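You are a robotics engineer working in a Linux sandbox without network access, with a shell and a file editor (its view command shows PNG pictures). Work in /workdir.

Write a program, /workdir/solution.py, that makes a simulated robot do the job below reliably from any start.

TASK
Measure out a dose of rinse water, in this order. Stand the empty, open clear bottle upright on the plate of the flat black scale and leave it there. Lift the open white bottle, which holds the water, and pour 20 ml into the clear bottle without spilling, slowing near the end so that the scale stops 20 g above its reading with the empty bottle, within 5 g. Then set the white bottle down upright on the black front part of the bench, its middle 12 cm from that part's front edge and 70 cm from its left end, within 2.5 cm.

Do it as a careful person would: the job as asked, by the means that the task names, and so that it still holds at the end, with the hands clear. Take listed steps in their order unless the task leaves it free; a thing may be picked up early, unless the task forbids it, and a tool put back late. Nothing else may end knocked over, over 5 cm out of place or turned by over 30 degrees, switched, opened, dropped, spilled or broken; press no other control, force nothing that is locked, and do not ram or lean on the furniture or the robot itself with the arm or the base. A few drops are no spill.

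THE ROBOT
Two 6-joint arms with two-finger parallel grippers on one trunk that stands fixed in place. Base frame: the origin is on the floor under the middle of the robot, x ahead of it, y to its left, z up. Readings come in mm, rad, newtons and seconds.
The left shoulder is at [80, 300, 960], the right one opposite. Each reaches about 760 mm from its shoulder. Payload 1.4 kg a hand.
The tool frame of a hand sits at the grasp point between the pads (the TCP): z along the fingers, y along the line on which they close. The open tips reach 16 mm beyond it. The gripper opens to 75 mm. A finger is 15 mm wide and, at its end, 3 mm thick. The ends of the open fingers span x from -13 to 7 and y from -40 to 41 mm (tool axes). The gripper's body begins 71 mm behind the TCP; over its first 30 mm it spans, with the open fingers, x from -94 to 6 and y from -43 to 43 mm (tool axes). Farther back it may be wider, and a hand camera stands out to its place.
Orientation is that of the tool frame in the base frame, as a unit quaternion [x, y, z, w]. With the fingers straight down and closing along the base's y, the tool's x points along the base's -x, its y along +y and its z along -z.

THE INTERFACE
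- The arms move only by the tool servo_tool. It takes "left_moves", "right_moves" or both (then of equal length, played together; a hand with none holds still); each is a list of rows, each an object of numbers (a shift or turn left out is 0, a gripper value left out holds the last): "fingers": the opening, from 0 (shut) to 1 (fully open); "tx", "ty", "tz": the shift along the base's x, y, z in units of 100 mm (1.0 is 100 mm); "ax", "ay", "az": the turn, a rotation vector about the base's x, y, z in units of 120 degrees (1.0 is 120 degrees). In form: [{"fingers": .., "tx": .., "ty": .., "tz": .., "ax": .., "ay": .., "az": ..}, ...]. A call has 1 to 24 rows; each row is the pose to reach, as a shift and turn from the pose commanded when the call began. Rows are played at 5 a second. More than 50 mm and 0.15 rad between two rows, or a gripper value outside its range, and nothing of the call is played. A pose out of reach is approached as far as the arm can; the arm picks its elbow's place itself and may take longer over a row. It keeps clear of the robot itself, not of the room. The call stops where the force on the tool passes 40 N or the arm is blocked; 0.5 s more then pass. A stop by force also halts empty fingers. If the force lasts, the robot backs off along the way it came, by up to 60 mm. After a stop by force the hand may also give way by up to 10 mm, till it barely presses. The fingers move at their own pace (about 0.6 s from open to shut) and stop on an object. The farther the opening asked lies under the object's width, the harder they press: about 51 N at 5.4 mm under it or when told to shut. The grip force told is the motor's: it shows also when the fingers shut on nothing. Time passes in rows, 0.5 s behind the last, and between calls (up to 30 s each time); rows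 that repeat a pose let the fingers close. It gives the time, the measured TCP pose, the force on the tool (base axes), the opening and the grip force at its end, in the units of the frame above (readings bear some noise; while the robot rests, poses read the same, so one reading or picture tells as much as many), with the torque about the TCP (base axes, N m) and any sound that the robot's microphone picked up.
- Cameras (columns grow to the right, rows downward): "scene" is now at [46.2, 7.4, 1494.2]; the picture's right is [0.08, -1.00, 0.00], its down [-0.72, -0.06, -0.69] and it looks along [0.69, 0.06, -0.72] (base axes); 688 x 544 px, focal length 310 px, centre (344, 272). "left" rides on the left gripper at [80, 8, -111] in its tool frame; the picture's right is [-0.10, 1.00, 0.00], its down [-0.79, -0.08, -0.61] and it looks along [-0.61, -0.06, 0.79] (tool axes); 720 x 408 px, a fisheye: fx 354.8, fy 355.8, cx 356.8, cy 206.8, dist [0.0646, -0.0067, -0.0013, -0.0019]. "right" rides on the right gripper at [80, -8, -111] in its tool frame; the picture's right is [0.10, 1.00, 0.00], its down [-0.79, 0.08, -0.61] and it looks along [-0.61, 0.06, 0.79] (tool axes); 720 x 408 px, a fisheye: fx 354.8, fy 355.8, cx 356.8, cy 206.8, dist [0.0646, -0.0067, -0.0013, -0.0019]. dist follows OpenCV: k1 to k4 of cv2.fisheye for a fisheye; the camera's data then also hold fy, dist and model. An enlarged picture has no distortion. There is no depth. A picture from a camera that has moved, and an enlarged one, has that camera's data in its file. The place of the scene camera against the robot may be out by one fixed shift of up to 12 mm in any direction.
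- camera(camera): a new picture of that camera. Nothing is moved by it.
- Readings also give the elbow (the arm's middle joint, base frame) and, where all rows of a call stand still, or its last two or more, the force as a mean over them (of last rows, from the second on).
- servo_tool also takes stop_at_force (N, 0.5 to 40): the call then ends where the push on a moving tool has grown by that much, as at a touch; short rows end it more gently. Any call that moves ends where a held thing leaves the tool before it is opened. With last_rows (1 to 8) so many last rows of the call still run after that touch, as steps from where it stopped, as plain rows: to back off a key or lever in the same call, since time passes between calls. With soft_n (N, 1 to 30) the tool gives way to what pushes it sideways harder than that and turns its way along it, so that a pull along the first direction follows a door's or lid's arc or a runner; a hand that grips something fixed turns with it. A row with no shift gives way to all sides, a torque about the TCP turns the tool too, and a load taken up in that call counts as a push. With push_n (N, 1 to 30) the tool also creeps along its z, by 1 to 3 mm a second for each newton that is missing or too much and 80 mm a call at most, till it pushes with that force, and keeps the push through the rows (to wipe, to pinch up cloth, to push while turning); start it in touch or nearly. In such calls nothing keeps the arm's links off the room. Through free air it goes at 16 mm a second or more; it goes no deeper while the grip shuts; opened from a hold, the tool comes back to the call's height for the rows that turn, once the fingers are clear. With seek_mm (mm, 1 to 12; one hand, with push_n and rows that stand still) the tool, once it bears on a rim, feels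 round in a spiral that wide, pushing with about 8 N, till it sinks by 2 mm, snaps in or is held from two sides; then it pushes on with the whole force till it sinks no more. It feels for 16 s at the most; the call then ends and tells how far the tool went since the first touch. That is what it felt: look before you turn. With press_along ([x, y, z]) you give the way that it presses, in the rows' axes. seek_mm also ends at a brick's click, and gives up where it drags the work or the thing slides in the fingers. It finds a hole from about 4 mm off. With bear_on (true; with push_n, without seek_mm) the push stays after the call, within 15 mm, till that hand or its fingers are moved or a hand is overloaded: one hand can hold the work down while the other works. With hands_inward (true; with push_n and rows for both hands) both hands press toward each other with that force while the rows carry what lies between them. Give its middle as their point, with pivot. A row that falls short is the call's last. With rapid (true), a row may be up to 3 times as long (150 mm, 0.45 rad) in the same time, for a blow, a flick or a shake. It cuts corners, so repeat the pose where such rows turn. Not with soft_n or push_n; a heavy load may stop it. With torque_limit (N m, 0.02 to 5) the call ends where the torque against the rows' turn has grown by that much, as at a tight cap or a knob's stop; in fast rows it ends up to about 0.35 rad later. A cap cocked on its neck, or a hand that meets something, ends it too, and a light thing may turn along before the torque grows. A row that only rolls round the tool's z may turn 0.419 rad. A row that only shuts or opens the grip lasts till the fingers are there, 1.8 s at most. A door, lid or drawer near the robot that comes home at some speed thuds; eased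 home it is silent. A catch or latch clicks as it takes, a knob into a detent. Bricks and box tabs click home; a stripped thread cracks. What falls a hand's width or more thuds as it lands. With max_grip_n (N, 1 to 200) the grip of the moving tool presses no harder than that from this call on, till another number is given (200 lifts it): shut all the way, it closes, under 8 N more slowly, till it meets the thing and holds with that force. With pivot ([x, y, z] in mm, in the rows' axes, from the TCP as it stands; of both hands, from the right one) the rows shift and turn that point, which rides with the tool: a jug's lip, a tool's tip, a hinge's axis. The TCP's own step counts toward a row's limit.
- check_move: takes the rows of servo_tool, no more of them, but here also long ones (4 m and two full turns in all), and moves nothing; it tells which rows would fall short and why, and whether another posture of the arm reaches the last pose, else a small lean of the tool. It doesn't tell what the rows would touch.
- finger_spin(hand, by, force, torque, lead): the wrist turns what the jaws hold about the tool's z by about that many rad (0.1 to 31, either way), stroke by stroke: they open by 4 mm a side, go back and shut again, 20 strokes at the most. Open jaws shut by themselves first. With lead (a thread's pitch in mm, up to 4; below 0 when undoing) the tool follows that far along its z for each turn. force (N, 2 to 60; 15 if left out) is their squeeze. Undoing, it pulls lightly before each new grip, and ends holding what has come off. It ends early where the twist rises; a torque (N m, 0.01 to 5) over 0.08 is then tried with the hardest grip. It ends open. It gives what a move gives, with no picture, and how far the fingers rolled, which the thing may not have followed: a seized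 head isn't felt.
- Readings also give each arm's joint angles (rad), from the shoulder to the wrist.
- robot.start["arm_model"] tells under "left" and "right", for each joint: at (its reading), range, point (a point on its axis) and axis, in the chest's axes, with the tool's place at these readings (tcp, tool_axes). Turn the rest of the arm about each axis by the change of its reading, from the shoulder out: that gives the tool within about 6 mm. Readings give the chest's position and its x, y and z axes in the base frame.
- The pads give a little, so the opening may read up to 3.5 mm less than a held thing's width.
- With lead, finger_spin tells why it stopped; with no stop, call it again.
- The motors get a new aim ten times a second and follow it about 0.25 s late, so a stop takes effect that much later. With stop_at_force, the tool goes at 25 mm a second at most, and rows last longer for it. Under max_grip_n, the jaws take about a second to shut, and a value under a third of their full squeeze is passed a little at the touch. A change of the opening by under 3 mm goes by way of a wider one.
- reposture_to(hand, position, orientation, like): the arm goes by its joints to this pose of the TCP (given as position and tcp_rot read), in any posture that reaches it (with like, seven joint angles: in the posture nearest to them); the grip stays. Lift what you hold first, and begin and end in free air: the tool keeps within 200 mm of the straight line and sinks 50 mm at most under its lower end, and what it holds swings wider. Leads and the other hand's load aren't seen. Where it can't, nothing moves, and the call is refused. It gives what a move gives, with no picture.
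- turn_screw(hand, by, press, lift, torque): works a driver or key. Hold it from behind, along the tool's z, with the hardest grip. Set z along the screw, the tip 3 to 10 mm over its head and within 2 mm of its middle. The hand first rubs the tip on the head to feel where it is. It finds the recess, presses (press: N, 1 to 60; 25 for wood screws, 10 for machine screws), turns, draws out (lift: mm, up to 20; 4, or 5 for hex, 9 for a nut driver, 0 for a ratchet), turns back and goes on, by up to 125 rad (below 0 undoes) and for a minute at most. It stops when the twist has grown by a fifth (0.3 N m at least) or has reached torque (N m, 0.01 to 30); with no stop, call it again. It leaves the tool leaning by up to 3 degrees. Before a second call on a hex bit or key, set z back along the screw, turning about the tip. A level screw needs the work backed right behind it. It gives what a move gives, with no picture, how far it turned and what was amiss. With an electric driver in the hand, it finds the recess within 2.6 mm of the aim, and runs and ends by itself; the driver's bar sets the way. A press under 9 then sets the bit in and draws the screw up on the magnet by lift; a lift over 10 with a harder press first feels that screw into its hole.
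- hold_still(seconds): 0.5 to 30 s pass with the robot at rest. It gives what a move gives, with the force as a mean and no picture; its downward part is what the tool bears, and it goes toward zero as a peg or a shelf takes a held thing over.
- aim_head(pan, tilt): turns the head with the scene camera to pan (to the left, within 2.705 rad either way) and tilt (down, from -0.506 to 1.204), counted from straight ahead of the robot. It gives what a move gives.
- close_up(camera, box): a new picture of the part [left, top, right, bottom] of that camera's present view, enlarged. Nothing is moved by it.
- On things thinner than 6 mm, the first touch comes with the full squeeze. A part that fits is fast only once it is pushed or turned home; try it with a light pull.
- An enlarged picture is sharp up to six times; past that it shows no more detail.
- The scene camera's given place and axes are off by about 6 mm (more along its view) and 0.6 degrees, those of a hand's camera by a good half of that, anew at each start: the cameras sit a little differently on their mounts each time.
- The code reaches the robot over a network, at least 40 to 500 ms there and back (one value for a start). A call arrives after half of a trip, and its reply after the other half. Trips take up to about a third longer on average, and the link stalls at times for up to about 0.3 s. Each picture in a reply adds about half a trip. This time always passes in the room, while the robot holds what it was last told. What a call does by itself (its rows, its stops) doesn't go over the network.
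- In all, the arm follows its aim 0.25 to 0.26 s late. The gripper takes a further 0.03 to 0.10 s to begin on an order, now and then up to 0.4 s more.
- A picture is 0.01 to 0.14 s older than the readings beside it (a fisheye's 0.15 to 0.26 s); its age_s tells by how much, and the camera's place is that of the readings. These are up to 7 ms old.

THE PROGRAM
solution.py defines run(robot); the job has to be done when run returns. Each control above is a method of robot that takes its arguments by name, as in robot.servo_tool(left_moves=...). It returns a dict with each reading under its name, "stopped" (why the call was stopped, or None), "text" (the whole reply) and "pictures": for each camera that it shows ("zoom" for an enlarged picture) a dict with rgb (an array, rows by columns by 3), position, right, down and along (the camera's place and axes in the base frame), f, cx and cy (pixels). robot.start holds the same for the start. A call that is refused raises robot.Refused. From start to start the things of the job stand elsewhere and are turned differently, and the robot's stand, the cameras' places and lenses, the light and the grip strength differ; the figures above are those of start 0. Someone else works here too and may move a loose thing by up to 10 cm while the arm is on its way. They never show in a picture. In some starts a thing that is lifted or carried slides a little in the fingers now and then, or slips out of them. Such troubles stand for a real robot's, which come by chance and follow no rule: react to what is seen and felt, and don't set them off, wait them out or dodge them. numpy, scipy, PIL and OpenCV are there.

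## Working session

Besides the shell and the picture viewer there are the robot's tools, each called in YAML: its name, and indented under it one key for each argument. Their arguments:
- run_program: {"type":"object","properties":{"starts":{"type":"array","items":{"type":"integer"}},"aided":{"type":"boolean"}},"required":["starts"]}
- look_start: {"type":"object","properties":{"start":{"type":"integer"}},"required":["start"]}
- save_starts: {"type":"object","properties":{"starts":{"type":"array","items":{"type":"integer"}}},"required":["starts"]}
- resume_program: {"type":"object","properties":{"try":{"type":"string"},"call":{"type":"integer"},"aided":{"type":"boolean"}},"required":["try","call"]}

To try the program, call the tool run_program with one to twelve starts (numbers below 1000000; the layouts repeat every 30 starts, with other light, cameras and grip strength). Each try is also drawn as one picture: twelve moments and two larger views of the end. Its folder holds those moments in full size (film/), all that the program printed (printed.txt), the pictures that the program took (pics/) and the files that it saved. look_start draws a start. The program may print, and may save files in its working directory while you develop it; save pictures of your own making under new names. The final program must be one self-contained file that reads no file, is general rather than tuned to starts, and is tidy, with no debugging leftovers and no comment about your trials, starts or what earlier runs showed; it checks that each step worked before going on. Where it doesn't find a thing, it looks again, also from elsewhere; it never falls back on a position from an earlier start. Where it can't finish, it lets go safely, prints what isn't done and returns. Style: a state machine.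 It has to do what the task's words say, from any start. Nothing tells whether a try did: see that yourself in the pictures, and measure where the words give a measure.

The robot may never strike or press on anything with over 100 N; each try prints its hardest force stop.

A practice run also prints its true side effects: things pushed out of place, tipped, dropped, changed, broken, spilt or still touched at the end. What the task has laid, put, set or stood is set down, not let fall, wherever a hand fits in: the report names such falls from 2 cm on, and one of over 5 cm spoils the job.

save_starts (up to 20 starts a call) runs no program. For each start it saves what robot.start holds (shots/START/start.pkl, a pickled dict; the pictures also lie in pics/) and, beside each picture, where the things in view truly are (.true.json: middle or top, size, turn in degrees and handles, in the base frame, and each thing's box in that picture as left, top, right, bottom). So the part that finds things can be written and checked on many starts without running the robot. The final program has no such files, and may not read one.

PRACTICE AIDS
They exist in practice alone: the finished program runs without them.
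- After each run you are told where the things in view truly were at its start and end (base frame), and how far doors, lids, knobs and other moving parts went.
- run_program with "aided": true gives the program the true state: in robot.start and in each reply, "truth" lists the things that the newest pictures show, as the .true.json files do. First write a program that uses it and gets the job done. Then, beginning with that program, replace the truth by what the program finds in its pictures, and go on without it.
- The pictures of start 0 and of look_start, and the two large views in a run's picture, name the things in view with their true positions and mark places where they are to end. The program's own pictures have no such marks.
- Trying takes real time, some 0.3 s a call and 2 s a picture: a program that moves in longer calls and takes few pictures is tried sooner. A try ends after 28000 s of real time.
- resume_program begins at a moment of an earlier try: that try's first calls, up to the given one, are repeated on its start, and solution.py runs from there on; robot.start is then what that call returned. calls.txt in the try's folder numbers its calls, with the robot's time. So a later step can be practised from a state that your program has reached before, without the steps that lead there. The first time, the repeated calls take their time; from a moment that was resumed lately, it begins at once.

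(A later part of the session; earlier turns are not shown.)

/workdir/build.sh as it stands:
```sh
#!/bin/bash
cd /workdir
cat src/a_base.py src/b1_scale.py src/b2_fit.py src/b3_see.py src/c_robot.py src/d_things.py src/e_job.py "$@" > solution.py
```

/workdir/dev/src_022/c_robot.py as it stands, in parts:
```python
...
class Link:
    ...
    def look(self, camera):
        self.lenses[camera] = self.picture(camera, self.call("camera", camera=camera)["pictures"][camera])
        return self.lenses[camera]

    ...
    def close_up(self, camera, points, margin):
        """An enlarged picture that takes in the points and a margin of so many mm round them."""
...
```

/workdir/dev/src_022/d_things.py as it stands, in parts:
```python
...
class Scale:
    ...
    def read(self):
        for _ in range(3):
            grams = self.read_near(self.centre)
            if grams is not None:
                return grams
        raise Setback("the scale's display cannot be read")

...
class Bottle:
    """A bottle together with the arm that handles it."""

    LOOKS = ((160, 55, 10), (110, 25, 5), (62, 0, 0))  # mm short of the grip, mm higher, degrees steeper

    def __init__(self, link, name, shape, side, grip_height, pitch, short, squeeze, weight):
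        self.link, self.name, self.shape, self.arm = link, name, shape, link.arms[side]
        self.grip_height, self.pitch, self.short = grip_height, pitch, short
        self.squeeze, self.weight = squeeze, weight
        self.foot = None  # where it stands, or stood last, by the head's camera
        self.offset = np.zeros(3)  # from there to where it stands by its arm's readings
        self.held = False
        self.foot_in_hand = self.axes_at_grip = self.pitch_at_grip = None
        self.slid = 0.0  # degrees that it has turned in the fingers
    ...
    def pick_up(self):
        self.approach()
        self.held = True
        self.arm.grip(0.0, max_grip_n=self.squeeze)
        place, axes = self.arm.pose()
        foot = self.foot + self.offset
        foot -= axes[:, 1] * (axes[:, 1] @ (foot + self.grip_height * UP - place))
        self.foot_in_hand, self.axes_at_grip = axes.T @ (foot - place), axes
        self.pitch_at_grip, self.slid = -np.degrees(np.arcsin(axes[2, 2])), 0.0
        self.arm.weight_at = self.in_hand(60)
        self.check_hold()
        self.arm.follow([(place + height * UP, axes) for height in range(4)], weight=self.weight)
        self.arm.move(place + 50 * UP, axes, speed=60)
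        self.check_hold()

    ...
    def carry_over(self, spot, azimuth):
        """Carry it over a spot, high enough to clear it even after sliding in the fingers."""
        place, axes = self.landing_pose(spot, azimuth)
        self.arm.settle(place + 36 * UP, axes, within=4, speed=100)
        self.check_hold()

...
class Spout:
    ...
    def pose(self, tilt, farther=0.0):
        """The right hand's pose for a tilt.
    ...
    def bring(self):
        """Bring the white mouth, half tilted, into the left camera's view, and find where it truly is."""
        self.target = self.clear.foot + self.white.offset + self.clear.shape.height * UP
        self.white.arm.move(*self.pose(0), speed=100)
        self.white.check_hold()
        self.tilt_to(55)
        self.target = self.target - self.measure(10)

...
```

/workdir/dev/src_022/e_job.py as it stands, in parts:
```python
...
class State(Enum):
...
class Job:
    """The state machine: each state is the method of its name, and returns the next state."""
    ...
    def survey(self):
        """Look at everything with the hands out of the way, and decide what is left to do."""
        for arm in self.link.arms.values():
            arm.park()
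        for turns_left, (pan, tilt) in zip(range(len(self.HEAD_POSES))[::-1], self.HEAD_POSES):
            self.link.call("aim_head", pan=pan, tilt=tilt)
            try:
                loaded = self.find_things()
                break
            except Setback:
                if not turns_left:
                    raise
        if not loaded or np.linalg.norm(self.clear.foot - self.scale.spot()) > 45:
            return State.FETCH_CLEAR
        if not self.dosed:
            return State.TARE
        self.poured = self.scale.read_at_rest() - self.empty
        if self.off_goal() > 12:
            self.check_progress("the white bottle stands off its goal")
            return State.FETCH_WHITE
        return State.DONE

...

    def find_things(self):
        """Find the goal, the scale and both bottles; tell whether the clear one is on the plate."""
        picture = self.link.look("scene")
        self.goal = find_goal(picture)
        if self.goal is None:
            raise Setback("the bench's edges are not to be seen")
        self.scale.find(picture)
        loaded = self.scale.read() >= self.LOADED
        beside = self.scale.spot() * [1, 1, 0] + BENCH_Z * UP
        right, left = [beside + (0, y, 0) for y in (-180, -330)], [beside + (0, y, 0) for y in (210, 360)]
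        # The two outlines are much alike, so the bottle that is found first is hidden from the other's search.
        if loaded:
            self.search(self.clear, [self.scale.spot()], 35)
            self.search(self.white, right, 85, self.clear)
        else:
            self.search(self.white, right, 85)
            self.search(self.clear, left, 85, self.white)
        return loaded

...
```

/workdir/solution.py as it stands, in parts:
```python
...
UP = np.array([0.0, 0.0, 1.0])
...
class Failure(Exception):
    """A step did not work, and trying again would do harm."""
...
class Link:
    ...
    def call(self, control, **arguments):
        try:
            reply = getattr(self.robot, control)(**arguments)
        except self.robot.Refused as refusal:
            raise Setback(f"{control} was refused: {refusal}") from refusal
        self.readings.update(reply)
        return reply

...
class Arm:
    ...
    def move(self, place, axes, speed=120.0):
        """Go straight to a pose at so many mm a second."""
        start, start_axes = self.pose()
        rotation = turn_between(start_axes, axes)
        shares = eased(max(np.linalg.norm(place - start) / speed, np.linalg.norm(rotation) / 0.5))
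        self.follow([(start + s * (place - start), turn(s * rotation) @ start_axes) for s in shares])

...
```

```bash
cd /workdir && sed -i 's/self.arm.settle(place + 36 \* UP, axes, within=4, speed=100)/self.arm.settle(place + 36 * UP, axes, within=4, speed=45)/' src/d_things.py && cat > dev/x_short.py <<'E'


# ---- dev: stop once the clear bottle is placed; the truth is printed but never steers
def _truth(job, tag):
    r = job.link.robot.close_up(camera='scene', box=[230, 110, 430, 310])
    print(tag, [(t['centre'], t['tilt']) for t in r.get('truth', []) if 'clear' in t['name']],
          'hand', job.link.readings['left_position'], job.link.readings['left_gripper_width'])
_recover = Job.recover
def recover(self):
    _truth(self, 'lost'); self.link.look('left'); state = _recover(self); _truth(self, 'opened')
    self.n = getattr(self, 'n', 0) + 1
    return State.DONE if self.n > 1 else state
Job.recover = recover
Job.fetch_white = lambda self: State.DONE
E
./build.sh dev/x_short.py
```

```text
(no output)
```

run_program:
  starts: [131]
  aided: true

```text
start 131: the program ran to its end; ended at 82 s after 50 calls; force stops 0; side effects: none; picture: runs/025_start131/film.png
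truly, at the start (base frame, mm): clear spray bottle middle [555.0, 230.0, 850.0], turned -77.0 degrees; parcel scale pan top [564.0, 20.0, 778.0], turned -90.0 degrees; alcohol refill bottle middle [573.0, -137.0, 835.0], turned 54.0 degrees; repair bench top [790.0, -90.0, 760.0], turned -90.0 degrees; red refill cap middle [550.0, -300.0, 768.0], turned -90.0 degrees; parcel scale tare button middle [460.0, -35.0, 779.0], slid to -0.0 (shut 0.0, open 2.0); spray button middle [626.0, 478.0, 776.0], slid to -0.0 (shut 0.0, open 5.0); red socket switch middle [700.0, 253.0, 798.0], turned to -12.0 degrees (shut -12.0, open 12.0); parcel scale middle [546.0, 20.0, 769.0], turned -90.0 degrees; white spray head middle [727.0, 509.0, 776.0], turned -73.0 degrees; white phone frame middle [727.0, -369.0, 764.0], turned -63.0 degrees; steel screw tray middle [721.0, 70.0, 766.0], turned -86.0 degrees; large phone battery middle [782.0, -179.0, 783.0], turned -93.0 degrees; white tablet middle [789.0, -174.0, 773.0], turned -95.0 degrees; opened smartphone middle [793.0, -181.0, 782.0], turned -93.0 degrees; repaired blue phone middle [815.0, 380.0, 764.0], turned -12.0 degrees
truly, at the end (base frame, mm): clear spray bottle middle [563.0, 19.0, 868.0], turned -103.0 degrees; parcel scale pan top [564.0, 20.0, 778.0], turned -90.0 degrees; alcohol refill bottle middle [573.0, -137.0, 835.0], turned 54.0 degrees; repair bench top [790.0, -90.0, 760.0], turned -90.0 degrees; parcel scale tare button middle [460.0, -35.0, 779.0], slid to -0.0 (shut 0.0, open 2.0); parcel scale middle [546.0, 20.0, 769.0], turned -90.0 degrees; red socket switch middle [700.0, 253.0, 798.0], turned to -12.0 degrees (shut -12.0, open 12.0); steel screw tray middle [721.0, 70.0, 766.0],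 turned -86.0 degrees
truly, parts that move: parcel scale tare button slides from 0 (shut) to 2 (open) mm: -0 at the start, -0 to -0 on the way, -0 at the end; spray button slides from 0 (shut) to 5 (open) mm: -0 at the start, -0 to -0 on the way, -0 at the end; red socket switch turns from -12 (shut) to 12 (open) degrees: -12 at the start, -12 to -12 on the way, -12 at the end
Poured 0 g; the white bottle stands 122 mm from its goal.
Not done: the dose is not within its tolerance.
```

run_program:
  starts: [521,551,581,611,513,543,517,547,530,560,538,568]
  aided: true

```text
start 521: the program ran to its end; ended at 82 s after 52 calls; force stops 0; side effects: none; picture: runs/026_start521/film.png
truly, at the start (base frame, mm): clear spray bottle middle [555.0, 230.0, 850.0], turned -77.0 degrees; parcel scale pan top [564.0, 20.0, 778.0], turned -90.0 degrees; alcohol refill bottle middle [573.0, -137.0, 835.0], turned 54.0 degrees; repair bench top [790.0, -90.0, 760.0], turned -90.0 degrees; red refill cap middle [550.0, -300.0, 768.0], turned -90.0 degrees; parcel scale tare button middle [460.0, -35.0, 779.0], slid to -0.0 (shut 0.0, open 2.0); spray button middle [626.0, 478.0, 776.0], slid to -0.0 (shut 0.0, open 5.0); red socket switch middle [700.0, 253.0, 798.0], turned to -12.0 degrees (shut -12.0, open 12.0); parcel scale middle [546.0, 20.0, 769.0], turned -90.0 degrees; white spray head middle [727.0, 509.0, 776.0], turned -73.0 degrees; white phone frame middle [727.0, -369.0, 764.0], turned -63.0 degrees; steel screw tray middle [721.0, 70.0, 766.0], turned -86.0 degrees; large phone battery middle [782.0, -179.0, 783.0], turned -93.0 degrees; white tablet middle [789.0, -174.0, 773.0], turned -95.0 degrees; opened smartphone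 middle [793.0, -181.0, 782.0], turned -93.0 degrees; black tablet middle [802.0, -184.0, 764.0], turned -93.0 degrees
truly, at the end (base frame, mm): clear spray bottle middle [554.0, 5.0, 868.0], turned -109.0 degrees; parcel scale pan top [564.0, 20.0, 778.0], turned -90.0 degrees; alcohol refill bottle middle [573.0, -137.0, 835.0], turned 54.0 degrees; repair bench top [790.0, -90.0, 760.0], turned -90.0 degrees; parcel scale tare button middle [460.0, -35.0, 779.0], slid to -0.0 (shut 0.0, open 2.0); parcel scale middle [546.0, 20.0, 769.0], turned -90.0 degrees; steel screw tray middle [721.0, 70.0, 766.0], turned -86.0 degrees; red socket switch middle [700.0, 253.0, 798.0], turned to -12.0 degrees (shut -12.0, open 12.0); red refill cap middle [550.0, -300.0, 768.0], turned -90.0 degrees
truly, parts that move: parcel scale tare button slides from 0 (shut) to 2 (open) mm: -0 at the start, -0 to -0 on the way, -0 at the end; spray button slides from 0 (shut) to 5 (open) mm: -0 at the start, -0 to -0 on the way, -0 at the end; red socket switch turns from -12 (shut) to 12 (open) degrees: -12 at the start, -12 to -12 on the way, -12 at the end
Poured 0 g; the white bottle stands 127 mm from its goal.
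Not done: the dose is not within its tolerance.

start 551: the program ran to its end; ended at 64 s after 48 calls; force stops 0; side effects: none; picture: runs/026_start551/film.png
truly, at the start (base frame, mm): clear spray bottle middle [555.0, 230.0, 850.0], turned -77.0 degrees; parcel scale pan top [564.0, 20.0, 778.0], turned -90.0 degrees; alcohol refill bottle middle [573.0, -137.0, 835.0], turned 54.0 degrees; repair bench top [790.0, -90.0, 760.0], turned -90.0 degrees; red refill cap middle [550.0, -300.0, 768.0], turned -90.0 degrees; parcel scale tare button middle [460.0, -35.0, 779.0], slid to -0.0 (shut 0.0, open 2.0); spray button middle [626.0, 478.0, 776.0], slid to -0.0 (shut 0.0, open 5.0); red socket switch middle [700.0, 253.0, 798.0], turned to -12.0 degrees (shut -12.0, open 12.0); parcel scale middle [546.0, 20.0, 769.0], turned -90.0 degrees; white spray head middle [727.0, 509.0, 776.0], turned -73.0 degrees; white phone frame middle [727.0, -369.0, 764.0], turned -63.0 degrees; steel screw tray middle [721.0, 70.0, 766.0], turned -86.0 degrees; large phone battery middle [782.0, -179.0, 783.0], turned -93.0 degrees; white tablet middle [789.0, -174.0, 773.0], turned -95.0 degrees; opened smartphone middle [793.0, -181.0, 782.0], turned -93.0 degrees; repaired blue phone middle [815.0, 380.0, 764.0], turned -12.0 degrees
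truly, at the end (base frame, mm): clear spray bottle middle [571.0, 16.0, 868.0], turned -103.0 degrees; parcel scale pan top [564.0, 20.0, 778.0], turned -90.0 degrees; alcohol refill bottle middle [573.0, -137.0, 835.0], turned 54.0 degrees; repair bench top [790.0, -90.0, 760.0], turned -90.0 degrees; parcel scale tare button middle [460.0, -35.0, 779.0], slid to -0.0 (shut 0.0, open 2.0); parcel scale middle [546.0, 20.0, 769.0], turned -90.0 degrees; steel screw tray middle [721.0, 70.0, 766.0], turned -86.0 degrees; red socket switch middle [700.0, 253.0, 798.0], turned to -12.0 degrees (shut -12.0, open 12.0); red refill cap middle [550.0, -300.0, 768.0], turned -90.0 degrees
truly, parts that move: parcel scale tare button slides from 0 (shut) to 2 (open) mm: -0 at the start, -0 to -0 on the way, -0 at the end; spray button slides from 0 (shut) to 5 (open) mm: -0 at the start, -0 to -0 on the way, -0 at the end; red socket switch turns from -12 (shut) to 12 (open) degrees: -12 at the start, -12 to -12 on the way, -12 at the end
Poured 0 g; the white bottle stands 126 mm from its goal.
Not done: the dose is not within its tolerance.

start 581: the program ran to its end; ended at 78 s after 51 calls; force stops 0; side effects: none; picture: runs/026_start581/film.png
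truly, at the start (base frame, mm): clear spray bottle middle [555.0, 230.0, 850.0], turned -77.0 degrees; parcel scale pan top [564.0, 20.0, 778.0], turned -90.0 degrees; alcohol refill bottle middle [573.0, -137.0, 835.0], turned 54.0 degrees; repair bench top [790.0, -90.0, 760.0], turned -90.0 degrees; red refill cap middle [550.0, -300.0, 768.0], turned -90.0 degrees; parcel scale tare button middle [460.0, -35.0, 779.0], slid to -0.0 (shut 0.0, open 2.0); spray button middle [626.0, 478.0, 776.0], slid to -0.0 (shut 0.0, open 5.0); red socket switch middle [700.0, 253.0, 798.0], turned to -12.0 degrees (shut -12.0, open 12.0); parcel scale middle [546.0, 20.0, 769.0], turned -90.0 degrees; white spray head middle [727.0, 509.0, 776.0], turned -73.0 degrees; white phone frame middle [727.0, -369.0, 764.0], turned -63.0 degrees; steel screw tray middle [721.0, 70.0, 766.0], turned -86.0 degrees; large phone battery middle [782.0, -179.0, 783.0], turned -93.0 degrees; white tablet middle [789.0, -174.0, 773.0], turned -95.0 degrees; opened smartphone middle [793.0, -181.0, 782.0], turned -93.0 degrees; black tablet middle [802.0, -184.0, 764.0], turned -93.0 degrees
truly, at the end (base frame, mm): clear spray bottle middle [558.0, 15.0, 868.0], turned -103.0 degrees; parcel scale pan top [564.0, 20.0, 778.0], turned -90.0 degrees; alcohol refill bottle middle [573.0, -137.0, 835.0], turned 54.0 degrees; repair bench top [790.0, -90.0, 760.0], turned -90.0 degrees; parcel scale tare button middle [460.0, -35.0, 779.0], slid to -0.0 (shut 0.0, open 2.0); parcel scale middle [546.0, 20.0, 769.0], turned -90.0 degrees; red socket switch middle [700.0, 253.0, 798.0], turned to -12.0 degrees (shut -12.0, open 12.0); steel screw tray middle [721.0, 70.0, 766.0], turned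 -86.0 degrees
truly, parts that move: parcel scale tare button slides from 0 (shut) to 2 (open) mm: -0 at the start, -0 to -0 on the way, -0 at the end; spray button slides from 0 (shut) to 5 (open) mm: -0 at the start, -0 to -0 on the way, -0 at the end; red socket switch turns from -12 (shut) to 12 (open) degrees: -12 at the start, -12 to -12 on the way, -12 at the end
Poured 0 g; the white bottle stands 127 mm from its goal.
Not done: the dose is not within its tolerance.

start 611: the program ran to its end; ended at 65 s after 48 calls; force stops 0; side effects: none; picture: runs/026_start611/film.png
truly, at the start (base frame, mm): clear spray bottle middle [555.0, 230.0, 850.0], turned -77.0 degrees; parcel scale pan top [564.0, 20.0, 778.0], turned -90.0 degrees; alcohol refill bottle middle [573.0, -137.0, 835.0], turned 54.0 degrees; repair bench top [790.0, -90.0, 760.0], turned -90.0 degrees; red refill cap middle [550.0, -300.0, 768.0], turned -90.0 degrees; parcel scale tare button middle [460.0, -35.0, 779.0], slid to -0.0 (shut 0.0, open 2.0); spray button middle [626.0, 478.0, 776.0], slid to -0.0 (shut 0.0, open 5.0); red socket switch middle [700.0, 253.0, 798.0], turned to -12.0 degrees (shut -12.0, open 12.0); parcel scale middle [546.0, 20.0, 769.0], turned -90.0 degrees; white spray head middle [727.0, 509.0, 776.0], turned -73.0 degrees; white phone frame middle [727.0, -369.0, 764.0], turned -63.0 degrees; steel screw tray middle [721.0, 70.0, 766.0], turned -86.0 degrees; large phone battery middle [782.0, -179.0, 783.0], turned -93.0 degrees; white tablet middle [789.0, -174.0, 773.0], turned -95.0 degrees; opened smartphone middle [793.0, -181.0, 782.0], turned -93.0 degrees; black tablet middle [802.0, -184.0, 764.0], turned -93.0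 degrees
truly, at the end (base frame, mm): clear spray bottle middle [559.0, 16.0, 868.0], turned -104.0 degrees; parcel scale pan top [564.0, 20.0, 778.0], turned -90.0 degrees; alcohol refill bottle middle [573.0, -137.0, 835.0], turned 54.0 degrees; repair bench top [790.0, -90.0, 760.0], turned -90.0 degrees; parcel scale tare button middle [460.0, -35.0, 779.0], slid to -0.0 (shut 0.0, open 2.0); parcel scale middle [546.0, 20.0, 769.0], turned -90.0 degrees; red socket switch middle [700.0, 253.0, 798.0], turned to -12.0 degrees (shut -12.0, open 12.0); steel screw tray middle [721.0, 70.0, 766.0], turned -86.0 degrees
truly, parts that move: parcel scale tare button slides from 0 (shut) to 2 (open) mm: -0 at the start, -0 to -0 on the way, -0 at the end; spray button slides from 0 (shut) to 5 (open) mm: -0 at the start, -0 to -0 on the way, -0 at the end; red socket switch turns from -12 (shut) to 12 (open) degrees: -12 at the start, -12 to -12 on the way, -12 at the end
Poured 0 g; the white bottle stands 123 mm from its goal.
Not done: the dose is not within its tolerance.

start 513: the program ran to its end; ended at 68 s after 50 calls; force stops 0; side effects: none; picture: runs/026_start513/film.png
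truly, at the start (base frame, mm): clear spray bottle middle [576.0, 191.0, 850.0], turned 113.0 degrees; parcel scale pan top [584.0, -30.0, 778.0], turned -90.0 degrees; alcohol refill bottle middle [618.0, -198.0, 835.0], turned 158.0 degrees; repair bench top [790.0, -140.0, 760.0], turned -90.0 degrees; red refill cap middle [550.0, -350.0, 768.0], turned -90.0 degrees; parcel scale tare button middle [480.0, -85.0, 779.0], slid to -0.0 (shut 0.0, open 2.0); spray button middle [626.0, 428.0, 776.0], slid to -0.0 (shut 0.0, open 5.0); white spray head middle [727.0, 459.0, 776.0], turned -73.0 degrees; red socket switch middle [700.0, 203.0, 798.0], turned to -12.0 degrees (shut -12.0, open 12.0); parcel scale middle [566.0, -30.0, 769.0], turned -90.0 degrees; white phone frame middle [727.0, -419.0, 764.0], turned -63.0 degrees; large phone battery middle [782.0, -229.0, 783.0], turned -93.0 degrees; white tablet middle [789.0, -224.0, 773.0], turned -95.0 degrees; opened smartphone middle [793.0, -231.0, 782.0], turned -93.0 degrees; black tablet middle [802.0, -234.0, 764.0], turned -93.0 degrees; repaired blue phone middle [815.0, 330.0, 764.0], turned -12.0 degrees
truly, at the end (base frame, mm): clear spray bottle middle [585.0, -31.0, 868.0], turned 90.0 degrees; parcel scale pan top [584.0, -30.0, 778.0], turned -90.0 degrees; alcohol refill bottle middle [618.0, -198.0, 835.0], turned 158.0 degrees; repair bench top [790.0, -140.0, 760.0], turned -90.0 degrees; parcel scale tare button middle [480.0, -85.0, 779.0], slid to -0.0 (shut 0.0, open 2.0); parcel scale middle [566.0, -30.0, 769.0], turned -90.0 degrees; red socket switch middle [700.0, 203.0, 798.0], turned to -12.0 degrees (shut -12.0, open 12.0); steel screw tray middle [741.0, 20.0, 766.0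], turned -86.0 degrees; red refill cap middle [550.0, -350.0, 768.0], turned -90.0 degrees
truly, parts that move: parcel scale tare button slides from 0 (shut) to 2 (open) mm: -0 at the start, -0 to -0 on the way, -0 at the end; spray button slides from 0 (shut) to 5 (open) mm: -0 at the start, -0 to -0 on the way, -0 at the end; red socket switch turns from -12 (shut) to 12 (open) degrees: -12 at the start, -12 to -12 on the way, -12 at the end
Poured 0 g; the white bottle stands 163 mm from its goal.
Not done: the dose is not within its tolerance.

start 543: the program ran to its end; ended at 86 s after 49 calls; force stops 0; side effects: none; picture: runs/026_start543/film.png
truly, at the start (base frame, mm): clear spray bottle middle [576.0, 191.0, 850.0], turned 113.0 degrees; parcel scale pan top [584.0, -30.0, 778.0], turned -90.0 degrees; alcohol refill bottle middle [618.0, -198.0, 835.0], turned 158.0 degrees; repair bench top [790.0, -140.0, 760.0], turned -90.0 degrees; red refill cap middle [550.0, -350.0, 768.0], turned -90.0 degrees; parcel scale tare button middle [480.0, -85.0, 779.0], slid to -0.0 (shut 0.0, open 2.0); spray button middle [626.0, 428.0, 776.0], slid to -0.0 (shut 0.0, open 5.0); white spray head middle [727.0, 459.0, 776.0], turned -73.0 degrees; red socket switch middle [700.0, 203.0, 798.0], turned to -12.0 degrees (shut -12.0, open 12.0); parcel scale middle [566.0, -30.0, 769.0], turned -90.0 degrees; white phone frame middle [727.0, -419.0, 764.0], turned -63.0 degrees; large phone battery middle [782.0, -229.0, 783.0], turned -93.0 degrees; white tablet middle [789.0, -224.0, 773.0], turned -95.0 degrees; opened smartphone middle [793.0, -231.0, 782.0], turned -93.0 degrees; black tablet middle [802.0, -234.0, 764.0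], turned -93.0 degrees; repaired blue phone middle [815.0, 330.0, 764.0], turned -12.0 degrees
truly, at the end (base frame, mm): clear spray bottle middle [585.0, -30.0, 868.0], turned 90.0 degrees; parcel scale pan top [584.0, -30.0, 778.0], turned -90.0 degrees; alcohol refill bottle middle [618.0, -198.0, 835.0], turned 158.0 degrees; repair bench top [790.0, -140.0, 760.0], turned -90.0 degrees; parcel scale tare button middle [480.0, -85.0, 779.0], slid to -0.0 (shut 0.0, open 2.0); parcel scale middle [566.0, -30.0, 769.0], turned -90.0 degrees; red socket switch middle [700.0, 203.0, 798.0], turned to -12.0 degrees (shut -12.0, open 12.0); steel screw tray middle [741.0, 20.0, 766.0], turned -86.0 degrees; red refill cap middle [550.0, -350.0, 768.0], turned -90.0 degrees
truly, parts that move: parcel scale tare button slides from 0 (shut) to 2 (open) mm: -0 at the start, -0 to -0 on the way, -0 at the end; spray button slides from 0 (shut) to 5 (open) mm: -0 at the start, -0 to -0 on the way, -0 at the end; red socket switch turns from -12 (shut) to 12 (open) degrees: -12 at the start, -12 to -12 on the way, -12 at the end
Poured 0 g; the white bottle stands 164 mm from its goal.
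Not done: the dose is not within its tolerance.

start 517: the program ran to its end; ended at 81 s after 50 calls; force stops 0; side effects: none; picture: runs/026_start517/film.png
truly, at the start (base frame, mm): clear spray bottle middle [614.0, 273.0, 850.0], turned 132.0 degrees; parcel scale pan top [625.0, 70.0, 778.0], turned -90.0 degrees; alcohol refill bottle middle [635.0, -135.0, 835.0], turned -179.0 degrees; repair bench top [840.0, -40.0, 760.0], turned -90.0 degrees; red refill cap middle [600.0, -250.0, 768.0], turned -90.0 degrees; parcel scale tare button middle [521.0, 15.0, 779.0], slid to -0.0 (shut 0.0, open 2.0); parcel scale middle [607.0, 70.0, 769.0], turned -90.0 degrees; red socket switch middle [750.0, 303.0, 798.0], turned to -12.0 degrees (shut -12.0, open 12.0); spray button middle [676.0, 528.0, 776.0], slid to -0.0 (shut 0.0, open 5.0); white phone frame middle [777.0, -319.0, 764.0], turned -63.0 degrees; white spray head middle [777.0, 559.0, 776.0], turned -73.0 degrees; steel screw tray middle [782.0, 120.0, 766.0], turned -86.0 degrees
truly, at the end (base frame, mm): clear spray bottle middle [601.0, 42.0, 868.0], turned 98.0 degrees; parcel scale pan top [625.0, 70.0, 778.0], turned -90.0 degrees; alcohol refill bottle middle [635.0, -135.0, 835.0], turned -179.0 degrees; repair bench top [840.0, -40.0, 760.0], turned -90.0 degrees; parcel scale tare button middle [521.0, 15.0, 779.0], slid to -0.0 (shut 0.0, open 2.0); parcel scale middle [607.0, 70.0, 769.0], turned -90.0 degrees; steel screw tray middle [782.0, 120.0, 766.0], turned -86.0 degrees; red socket switch middle [750.0, 303.0, 798.0], turned to -12.0 degrees (shut -12.0, open 12.0); red refill cap middle [600.0, -250.0, 768.0], turned -90.0 degrees
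truly, parts that move: parcel scale tare button slides from 0 (shut) to 2 (open) mm: -0 at the start, -0 to -0 on the way, -0 at the end; red socket switch turns from -12 (shut) to 12 (open) degrees: -12 at the start, -12 to -12 on the way, -12 at the end; spray button slides from 0 (shut) to 5 (open) mm: -0 at the start, -0 to -0 on the way, -0 at the end
Poured 0 g; the white bottle stands 127 mm from its goal.
Not done: the dose is not within its tolerance.

start 547: the program ran to its end; ended at 63 s after 49 calls; force stops 0; side effects: none; picture: runs/026_start547/film.png
truly, at the start (base frame, mm): clear spray bottle middle [614.0, 273.0, 850.0], turned 132.0 degrees; parcel scale pan top [625.0, 70.0, 778.0], turned -90.0 degrees; alcohol refill bottle middle [635.0, -135.0, 835.0], turned -179.0 degrees; repair bench top [840.0, -40.0, 760.0], turned -90.0 degrees; red refill cap middle [600.0, -250.0, 768.0], turned -90.0 degrees; parcel scale tare button middle [521.0, 15.0, 779.0], slid to -0.0 (shut 0.0, open 2.0); parcel scale middle [607.0, 70.0, 769.0], turned -90.0 degrees; red socket switch middle [750.0, 303.0, 798.0], turned to -12.0 degrees (shut -12.0, open 12.0); spray button middle [676.0, 528.0, 776.0], slid to -0.0 (shut 0.0, open 5.0); white phone frame middle [777.0, -319.0, 764.0], turned -63.0 degrees; white spray head middle [777.0, 559.0, 776.0], turned -73.0 degrees; steel screw tray middle [782.0, 120.0, 766.0], turned -86.0 degrees
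truly, at the end (base frame, mm): clear spray bottle middle [598.0, 47.0, 868.0], turned 100.0 degrees; parcel scale pan top [625.0, 70.0, 778.0], turned -90.0 degrees; alcohol refill bottle middle [635.0, -135.0, 835.0], turned -179.0 degrees; repair bench top [840.0, -40.0, 760.0], turned -90.0 degrees; parcel scale tare button middle [521.0, 15.0, 779.0], slid to -0.0 (shut 0.0, open 2.0); parcel scale middle [607.0, 70.0, 769.0], turned -90.0 degrees; steel screw tray middle [782.0, 120.0, 766.0], turned -86.0 degrees; red socket switch middle [750.0, 303.0, 798.0], turned to -12.0 degrees (shut -12.0, open 12.0); red refill cap middle [600.0, -250.0, 768.0], turned -90.0 degrees
truly, parts that move: parcel scale tare button slides from 0 (shut) to 2 (open) mm: -0 at the start, -0 to -0 on the way, -0 at the end; red socket switch turns from -12 (shut) to 12 (open) degrees: -12 at the start, -12 to -12 on the way, -12 at the end; spray button slides from 0 (shut) to 5 (open) mm: -0 at the start, -0 to -0 on the way, -0 at the end
Poured 0 g; the white bottle stands 128 mm from its goal.
Not done: the dose is not within its tolerance.

start 530: the program ran to its end; ended at 69 s after 48 calls; force stops 0; side effects: none; picture: runs/026_start530/film.png
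truly, at the start (base frame, mm): clear spray bottle middle [551.0, 225.0, 850.0], turned -156.0 degrees; parcel scale pan top [554.0, 20.0, 778.0], turned -90.0 degrees; alcohol refill bottle middle [605.0, -183.0, 835.0], turned 143.0 degrees; repair bench top [840.0, -90.0, 760.0], turned -90.0 degrees; red refill cap middle [600.0, -300.0, 768.0], turned -90.0 degrees; parcel scale tare button middle [450.0, -35.0, 779.0], slid to -0.0 (shut 0.0, open 2.0); parcel scale middle [536.0, 20.0, 769.0], turned -90.0 degrees; spray button middle [676.0, 478.0, 776.0], slid to -0.0 (shut 0.0, open 5.0); red socket switch middle [750.0, 253.0, 798.0], turned to -12.0 degrees (shut -12.0, open 12.0); white spray head middle [777.0, 509.0, 776.0], turned -73.0 degrees; white phone frame middle [777.0, -369.0, 764.0], turned -63.0 degrees; steel screw tray middle [711.0, 70.0, 766.0], turned -86.0 degrees
truly, at the end (base frame, mm): clear spray bottle middle [557.0, 15.0, 868.0], turned 173.0 degrees; parcel scale pan top [554.0, 20.0, 778.0], turned -90.0 degrees; alcohol refill bottle middle [605.0, -183.0, 835.0], turned 143.0 degrees; repair bench top [840.0, -90.0, 760.0], turned -90.0 degrees; parcel scale middle [536.0, 20.0, 769.0], turned -90.0 degrees; parcel scale tare button middle [450.0, -35.0, 779.0], slid to -0.0 (shut 0.0, open 2.0); steel screw tray middle [711.0, 70.0, 766.0], turned -86.0 degrees; red socket switch middle [750.0, 253.0, 798.0], turned to -12.0 degrees (shut -12.0, open 12.0)
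truly, parts that move: parcel scale tare button slides from 0 (shut) to 2 (open) mm: -0 at the start, -0 to -0 on the way, -0 at the end; spray button slides from 0 (shut) to 5 (open) mm: -0 at the start, -0 to -0 on the way, -0 at the end; red socket switch turns from -12 (shut) to 12 (open) degrees: -12 at the start, -12 to -12 on the way, -12 at the end
Poured 0 g; the white bottle stands 96 mm from its goal.
Not done: the dose is not within its tolerance.

start 560: the program ran to its end; ended at 72 s after 49 calls; force stops 0; side effects: none; picture: runs/026_start560/film.png
truly, at the start (base frame, mm): clear spray bottle middle [551.0, 225.0, 850.0], turned -156.0 degrees; parcel scale pan top [554.0, 20.0, 778.0], turned -90.0 degrees; alcohol refill bottle middle [605.0, -183.0, 835.0], turned 143.0 degrees; repair bench top [840.0, -90.0, 760.0], turned -90.0 degrees; red refill cap middle [600.0, -300.0, 768.0], turned -90.0 degrees; parcel scale tare button middle [450.0, -35.0, 779.0], slid to -0.0 (shut 0.0, open 2.0); parcel scale middle [536.0, 20.0, 769.0], turned -90.0 degrees; spray button middle [676.0, 478.0, 776.0], slid to -0.0 (shut 0.0, open 5.0); red socket switch middle [750.0, 253.0, 798.0], turned to -12.0 degrees (shut -12.0, open 12.0); white spray head middle [777.0, 509.0, 776.0], turned -73.0 degrees; white phone frame middle [777.0, -369.0, 764.0], turned -63.0 degrees; steel screw tray middle [711.0, 70.0, 766.0], turned -86.0 degrees
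truly, at the end (base frame, mm): clear spray bottle middle [555.0, 17.0, 868.0], turned 177.0 degrees; parcel scale pan top [554.0, 20.0, 778.0], turned -90.0 degrees; alcohol refill bottle middle [605.0, -183.0, 835.0], turned 143.0 degrees; repair bench top [840.0, -90.0, 760.0], turned -90.0 degrees; parcel scale tare button middle [450.0, -35.0, 779.0], slid to -0.0 (shut 0.0, open 2.0); parcel scale middle [536.0, 20.0, 769.0], turned -90.0 degrees; steel screw tray middle [711.0, 70.0, 766.0], turned -86.0 degrees; red socket switch middle [750.0, 253.0, 798.0], turned to -12.0 degrees (shut -12.0, open 12.0)
truly, parts that move: parcel scale tare button slides from 0 (shut) to 2 (open) mm: -0 at the start, -0 to -0 on the way, -0 at the end; spray button slides from 0 (shut) to 5 (open) mm: -0 at the start, -0 to -0 on the way, -0 at the end; red socket switch turns from -12 (shut) to 12 (open) degrees: -12 at the start, -12 to -12 on the way, -12 at the end
Poured 0 g; the white bottle stands 93 mm from its goal.
Not done: the dose is not within its tolerance.

start 538: the program ran to its end; ended at 66 s after 52 calls; force stops 0; side effects: none; picture: runs/026_start538/film.png
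truly, at the start (base frame, mm): clear spray bottle middle [557.0, 248.0, 850.0], turned 79.0 degrees; parcel scale pan top [603.0, 20.0, 778.0], turned -90.0 degrees; alcohol refill bottle middle [609.0, -177.0, 835.0], turned -99.0 degrees; repair bench top [840.0, -90.0, 760.0], turned -90.0 degrees; red refill cap middle [600.0, -300.0, 768.0], turned -90.0 degrees; parcel scale tare button middle [499.0, -35.0, 779.0], slid to -0.0 (shut 0.0, open 2.0); spray button middle [676.0, 478.0, 776.0], slid to -0.0 (shut 0.0, open 5.0); parcel scale middle [585.0, 20.0, 769.0], turned -90.0 degrees; red socket switch middle [750.0, 253.0, 798.0], turned to -12.0 degrees (shut -12.0, open 12.0); white spray head middle [777.0, 509.0, 776.0], turned -73.0 degrees; white phone frame middle [777.0, -369.0, 764.0], turned -63.0 degrees; steel screw tray middle [760.0, 70.0, 766.0], turned -86.0 degrees
truly, at the end (base frame, mm): clear spray bottle middle [585.0, 1.0, 868.0], turned 50.0 degrees; parcel scale pan top [603.0, 20.0, 778.0], turned -90.0 degrees; alcohol refill bottle middle [609.0, -177.0, 835.0], turned -99.0 degrees; repair bench top [840.0, -90.0, 760.0], turned -90.0 degrees; parcel scale tare button middle [499.0, -35.0, 779.0], slid to -0.0 (shut 0.0, open 2.0); parcel scale middle [585.0, 20.0, 769.0], turned -90.0 degrees; steel screw tray middle [760.0, 70.0, 766.0], turned -86.0 degrees; red socket switch middle [750.0, 253.0, 798.0], turned to -12.0 degrees (shut -12.0, open 12.0); red refill cap middle [600.0, -300.0, 768.0], turned -90.0 degrees
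truly, parts that move: parcel scale tare button slides from 0 (shut) to 2 (open) mm: -0 at the start, -0 to -0 on the way, -0 at the end; spray button slides from 0 (shut) to 5 (open) mm: -0 at the start, -0 to -0 on the way, -0 at the end; red socket switch turns from -12 (shut) to 12 (open) degrees: -12 at the start, -12 to -12 on the way, -12 at the end
Poured 0 g; the white bottle stands 102 mm from its goal.
Not done: the dose is not within its tolerance.

start 568: the program ran to its end; ended at 66 s after 52 calls; force stops 0; side effects: none; picture: runs/026_start568/film.png
truly, at the start (base frame, mm): clear spray bottle middle [557.0, 248.0, 850.0], turned 79.0 degrees; parcel scale pan top [603.0, 20.0, 778.0], turned -90.0 degrees; alcohol refill bottle middle [609.0, -177.0, 835.0], turned -99.0 degrees; repair bench top [840.0, -90.0, 760.0], turned -90.0 degrees; red refill cap middle [600.0, -300.0, 768.0], turned -90.0 degrees; parcel scale tare button middle [499.0, -35.0, 779.0], slid to -0.0 (shut 0.0, open 2.0); spray button middle [676.0, 478.0, 776.0], slid to -0.0 (shut 0.0, open 5.0); parcel scale middle [585.0, 20.0, 769.0], turned -90.0 degrees; red socket switch middle [750.0, 253.0, 798.0], turned to -12.0 degrees (shut -12.0, open 12.0); white spray head middle [777.0, 509.0, 776.0], turned -73.0 degrees; white phone frame middle [777.0, -369.0, 764.0], turned -63.0 degrees; steel screw tray middle [760.0, 70.0, 766.0], turned -86.0 degrees
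truly, at the end (base frame, mm): clear spray bottle middle [588.0, 2.0, 868.0], turned 50.0 degrees; parcel scale pan top [603.0, 20.0, 778.0], turned -90.0 degrees; alcohol refill bottle middle [609.0, -177.0, 835.0], turned -99.0 degrees; repair bench top [840.0, -90.0, 760.0], turned -90.0 degrees; parcel scale tare button middle [499.0, -35.0, 779.0], slid to -0.0 (shut 0.0, open 2.0); parcel scale middle [585.0, 20.0, 769.0], turned -90.0 degrees; steel screw tray middle [760.0, 70.0, 766.0], turned -86.0 degrees; red socket switch middle [750.0, 253.0, 798.0], turned to -12.0 degrees (shut -12.0, open 12.0); red refill cap middle [600.0, -300.0, 768.0], turned -90.0 degrees
truly, parts that move: parcel scale tare button slides from 0 (shut) to 2 (open) mm: -0 at the start, -0 to -0 on the way, -0 at the end; spray button slides from 0 (shut) to 5 (open) mm: -0 at the start, -0 to -0 on the way, -0 at the end; red socket switch turns from -12 (shut) to 12 (open) degrees: -12 at the start, -12 to -12 on the way, -12 at the end
Poured 0 g; the white bottle stands 100 mm from its goal.
Not done: the dose is not within its tolerance.
```

```bash
cd /workdir && python - <<'E'
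def sub(p,a,b):
    s=open(p).read(); assert s.count(a)==1,(p,a); open(p,'w').write(s.replace(a,b))
p='src/d_things.py'
sub(p,'''# mm short of the grip, mm higher, degrees steeper
''','''# mm short of the grip, mm higher, degrees steeper
    CARRY_SPEED = 45.0  # mm a second
''')
sub(p,"within=4, speed=45)","within=4, speed=self.CARRY_SPEED)")
sub(p,"self.arm.move(place + 50 * UP, axes, speed=60)","self.arm.move(place + 50 * UP, axes, speed=self.CARRY_SPEED)")
sub(p,"self.white.arm.move(*self.pose(0), speed=100)","self.white.arm.move(*self.pose(0), speed=self.white.CARRY_SPEED)")
p='src/e_job.py'
sub(p,'''        for turns_left, (pan, tilt) in zip(range(len(self.HEAD_POSES))[::-1], self.HEAD_POSES):
            self.link.call("aim_head", pan=pan, tilt=tilt)
            try:
                loaded = self.find_things()
                break
            except Setback:
                if not turns_left:
                    raise
        if not loaded''','''        loaded = self.look_around()
        if not loaded''')
sub(p,'''    def find_things(self):
''','''    def look_around(self):
        """Find the things from one pose of the head after another."""
        for pan, tilt in 2 * self.HEAD_POSES:
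            self.link.call("aim_head", pan=pan, tilt=tilt)
            try:
                return self.find_things()
            except Setback as problem:
                missing = problem
        raise Failure(f"{missing}, from any view")

    def find_things(self):
''')
E
./build.sh; grep -n "def settle" -A6 solution.py; sed -n '/^class Job/,/def fetch_clear/p' solution.py; sed -n '/def recover/,$p' solution.py
```

```text
617:    def settle(self, place, axes, within, speed=120.0):
618-        """Go straight to a pose and correct until the readings are within so many mm of it."""
619-        for _ in range(4):
620-            self.move(place, axes, speed)
621-            if np.linalg.norm(self.pose()[0] - place) <= within:
622-                break
623-
class Job:
    """The state machine: each state is the method of its name, and returns the next state."""

    MAX_SETBACKS = 20
    HEAD_POSES = ((0.0, 0.9), (0.2, 0.75), (-0.2, 0.75), (0.0, 1.05))
    LOADED = 15  # grams from which something stands on the plate
    DRY_TILT, LAST_TILT = 74.0, 92.0  # degrees at which no water runs yet, and beyond which none is tried for
    GRAMS_A_DEGREE = 12.0
    FLOW_SECONDS = 5.0  # at a fixed tilt the flow dies down within about this time

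    def __init__(self, robot):
        self.link = Link(robot)
        self.scale = Scale(self.link)
        self.clear = Bottle(self.link, "clear bottle", CLEAR_BOTTLE, "left",
                            grip_height=110, pitch=35, short=0, squeeze=20, weight=0.37)
        self.white = Bottle(self.link, "white bottle", WHITE_BOTTLE, "right",
                            grip_height=76, pitch=18, short=4, squeeze=45, weight=2.85)
        self.spout = Spout(self.link, self.clear, self.white)
        self.goal = self.empty = None
        self.poured, self.dosed = 0.0, False
        self.first_tilt = self.DRY_TILT
        self.setbacks = 0

    def run(self):
        state = State.SURVEY
        while state is not State.DONE:
            try:
                state = getattr(self, state.name.lower())()
            except (Setback, Failure) as problem:
                print(f"{state.name}: {problem}")
                self.setbacks += 1
                if isinstance(problem, Failure) or self.setbacks > self.MAX_SETBACKS:
                    return self.give_up()
                state = State.RECOVER
        print(f"Poured {self.poured:.0f} g; the white bottle stands {self.off_goal():.0f} mm from its goal.")
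        if abs(self.poured - DOSE) > DOSE_TOLERANCE:
            print("Not done: the dose is not within its tolerance.")

    def off_goal(self):
        return np.linalg.norm(self.white.foot - self.goal)

    def survey(self):
        """Look at everything with the hands out of the way, and decide what is left to do."""
        for arm in self.link.arms.values():
            arm.park()
        loaded = self.look_around()
        if not loaded or np.linalg.norm(self.clear.foot - self.scale.spot()) > 45:
            return State.FETCH_CLEAR
        if not self.dosed:
            return State.TARE
        self.poured = self.scale.read_at_rest() - self.empty
        if self.off_goal() > 12:
            self.check_progress("the white bottle stands off its goal")
            return State.FETCH_WHITE
        return State.DONE

    def check_progress(self, problem):
        print(problem)
        self.setbacks += 1
        if self.setbacks > self.MAX_SETBACKS:
            raise Failure(problem)

    def look_around(self):
        """Find the things from one pose of the head after another."""
        for pan, tilt in 2 * self.HEAD_POSES:
            self.link.call("aim_head", pan=pan, tilt=tilt)
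            try:
                return self.find_things()
            except Setback as problem:
                missing = problem
        raise Failure(f"{missing}, from any view")

    def find_things(self):
        """Find the goal, the scale and both bottles; tell whether the clear one is on the plate."""
        picture = self.link.look("scene")
        self.goal = find_goal(picture)
        if self.goal is None:
            raise Setback("the bench's edges are not to be seen")
        self.scale.find(picture)
        loaded = self.scale.read() >= self.LOADED
        beside = self.scale.spot() * [1, 1, 0] + BENCH_Z * UP
        right, left = [beside + (0, y, 0) for y in (-180, -330)], [beside + (0, y, 0) for y in (210, 360)]
        # The two outlines are much alike, so the bottle that is found first is hidden from the other's search.
        if loaded:
            self.search(self.clear, [self.scale.spot()], 35)
            self.search(self.white, right, 85, self.clear)
        else:
            self.search(self.white, right, 85)
            self.search(self.clear, left, 85, self.white)
        return loaded

    def search(self, bottle, middles, spread, other=None):
        for look in (bottle.look_for, bottle.scout):
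            for middle in middles:
                foot = look(middle, spread, other)
                if foot is not None:
                    bottle.foot = foot
                    return
        raise Setback(f"the {bottle.name} is not to be seen")

    def fetch_clear(self):
    def recover(self):
        """Right the white bottle and empty both hands."""
        if self.spout.tilt > 0 and self.white.in_fingers():
            self.spout.draw_back()
        self.spout.tilt = 0.0
        for bottle in (self.white, self.clear):
            if bottle.held:
                bottle.put_back()
        return State.SURVEY

    def give_up(self):
        try:
            self.recover()
            for arm in self.link.arms.values():
                arm.park()
        except Setback as problem:
            print(f"The hands could not be cleared: {problem}")
        steps = ["stand the clear bottle on the scale"] * (self.empty is None) + ["pour the dose"] * (not self.dosed)
        print("Not done:", ", ".join([*steps, "set the white bottle down at its goal"]))


def run(robot):
    Job(robot).run()
```

```bash
cd /workdir && python dev/mock.py 3 0 2>&1 | cut -c1-200 | awk '{print $1,$4,$5,$6,$7, (NF>16?$0:"")}' | tr '\n' ';'; echo; python dev/mock.py 4 300 2>&1 | cut -c1-260 | grep -c "Not done"; md5sum solution.py; cp solution.py dev/solution_027.py; python dev/q40.py $(cd runs; ls -d 023_* | grep -v 131) | tr '\n' ';'
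```

```text
0 water 19.1 goal 6 ;1 water 19.5 goal 5 ;2 water 19.7 goal 1 ;3 water 19.6 goal 11 ;4 water 18.6 goal 6 ;5 water 20.0 goal 1 ;6 water 20.9 goal 4 ;7 water 20.2 goal 2 ;8 water 20.3 goal 1 ;9 water 22.1 goal 2 ;10 water 19.5 goal 1 ;11 water 21.0 goal 0 ;12 water 18.3 goal 1 ;13 water 20.5 goal 2 ;14 water 17.6 goal 1 ;15 water 19.6 goal 3 ;16 water 19.1 goal 5 ;17 water 20.0 goal 2 ;18 water 19.5 goal 1 ;19 water 19.4 goal 1 ;20 water 20.2 goal 1 ;21 water 18.9 goal 1 ;22 water 19.7 goal 6 ;23 water 18.8 goal 5 ;24 water 19.6 goal 4 ;25 water 20.5 goal 7 ;26 water 19.9 goal 1 ;27 water 18.5 goal 10 ;28 water 19.2 goal 3 ;29 water 20.3 goal 1 ;
0
296a7a7c94421b94565521ee6c73ac89  solution.py
023_start124 38 57;023_start125 38 57;023_start126 38 58;023_start127 38 60;023_start128 38 59;023_start129 38 58;023_start130 38 60;023_start132 38 58;023_start133 38 57;023_start134 38 58;023_start135 38 57;
```

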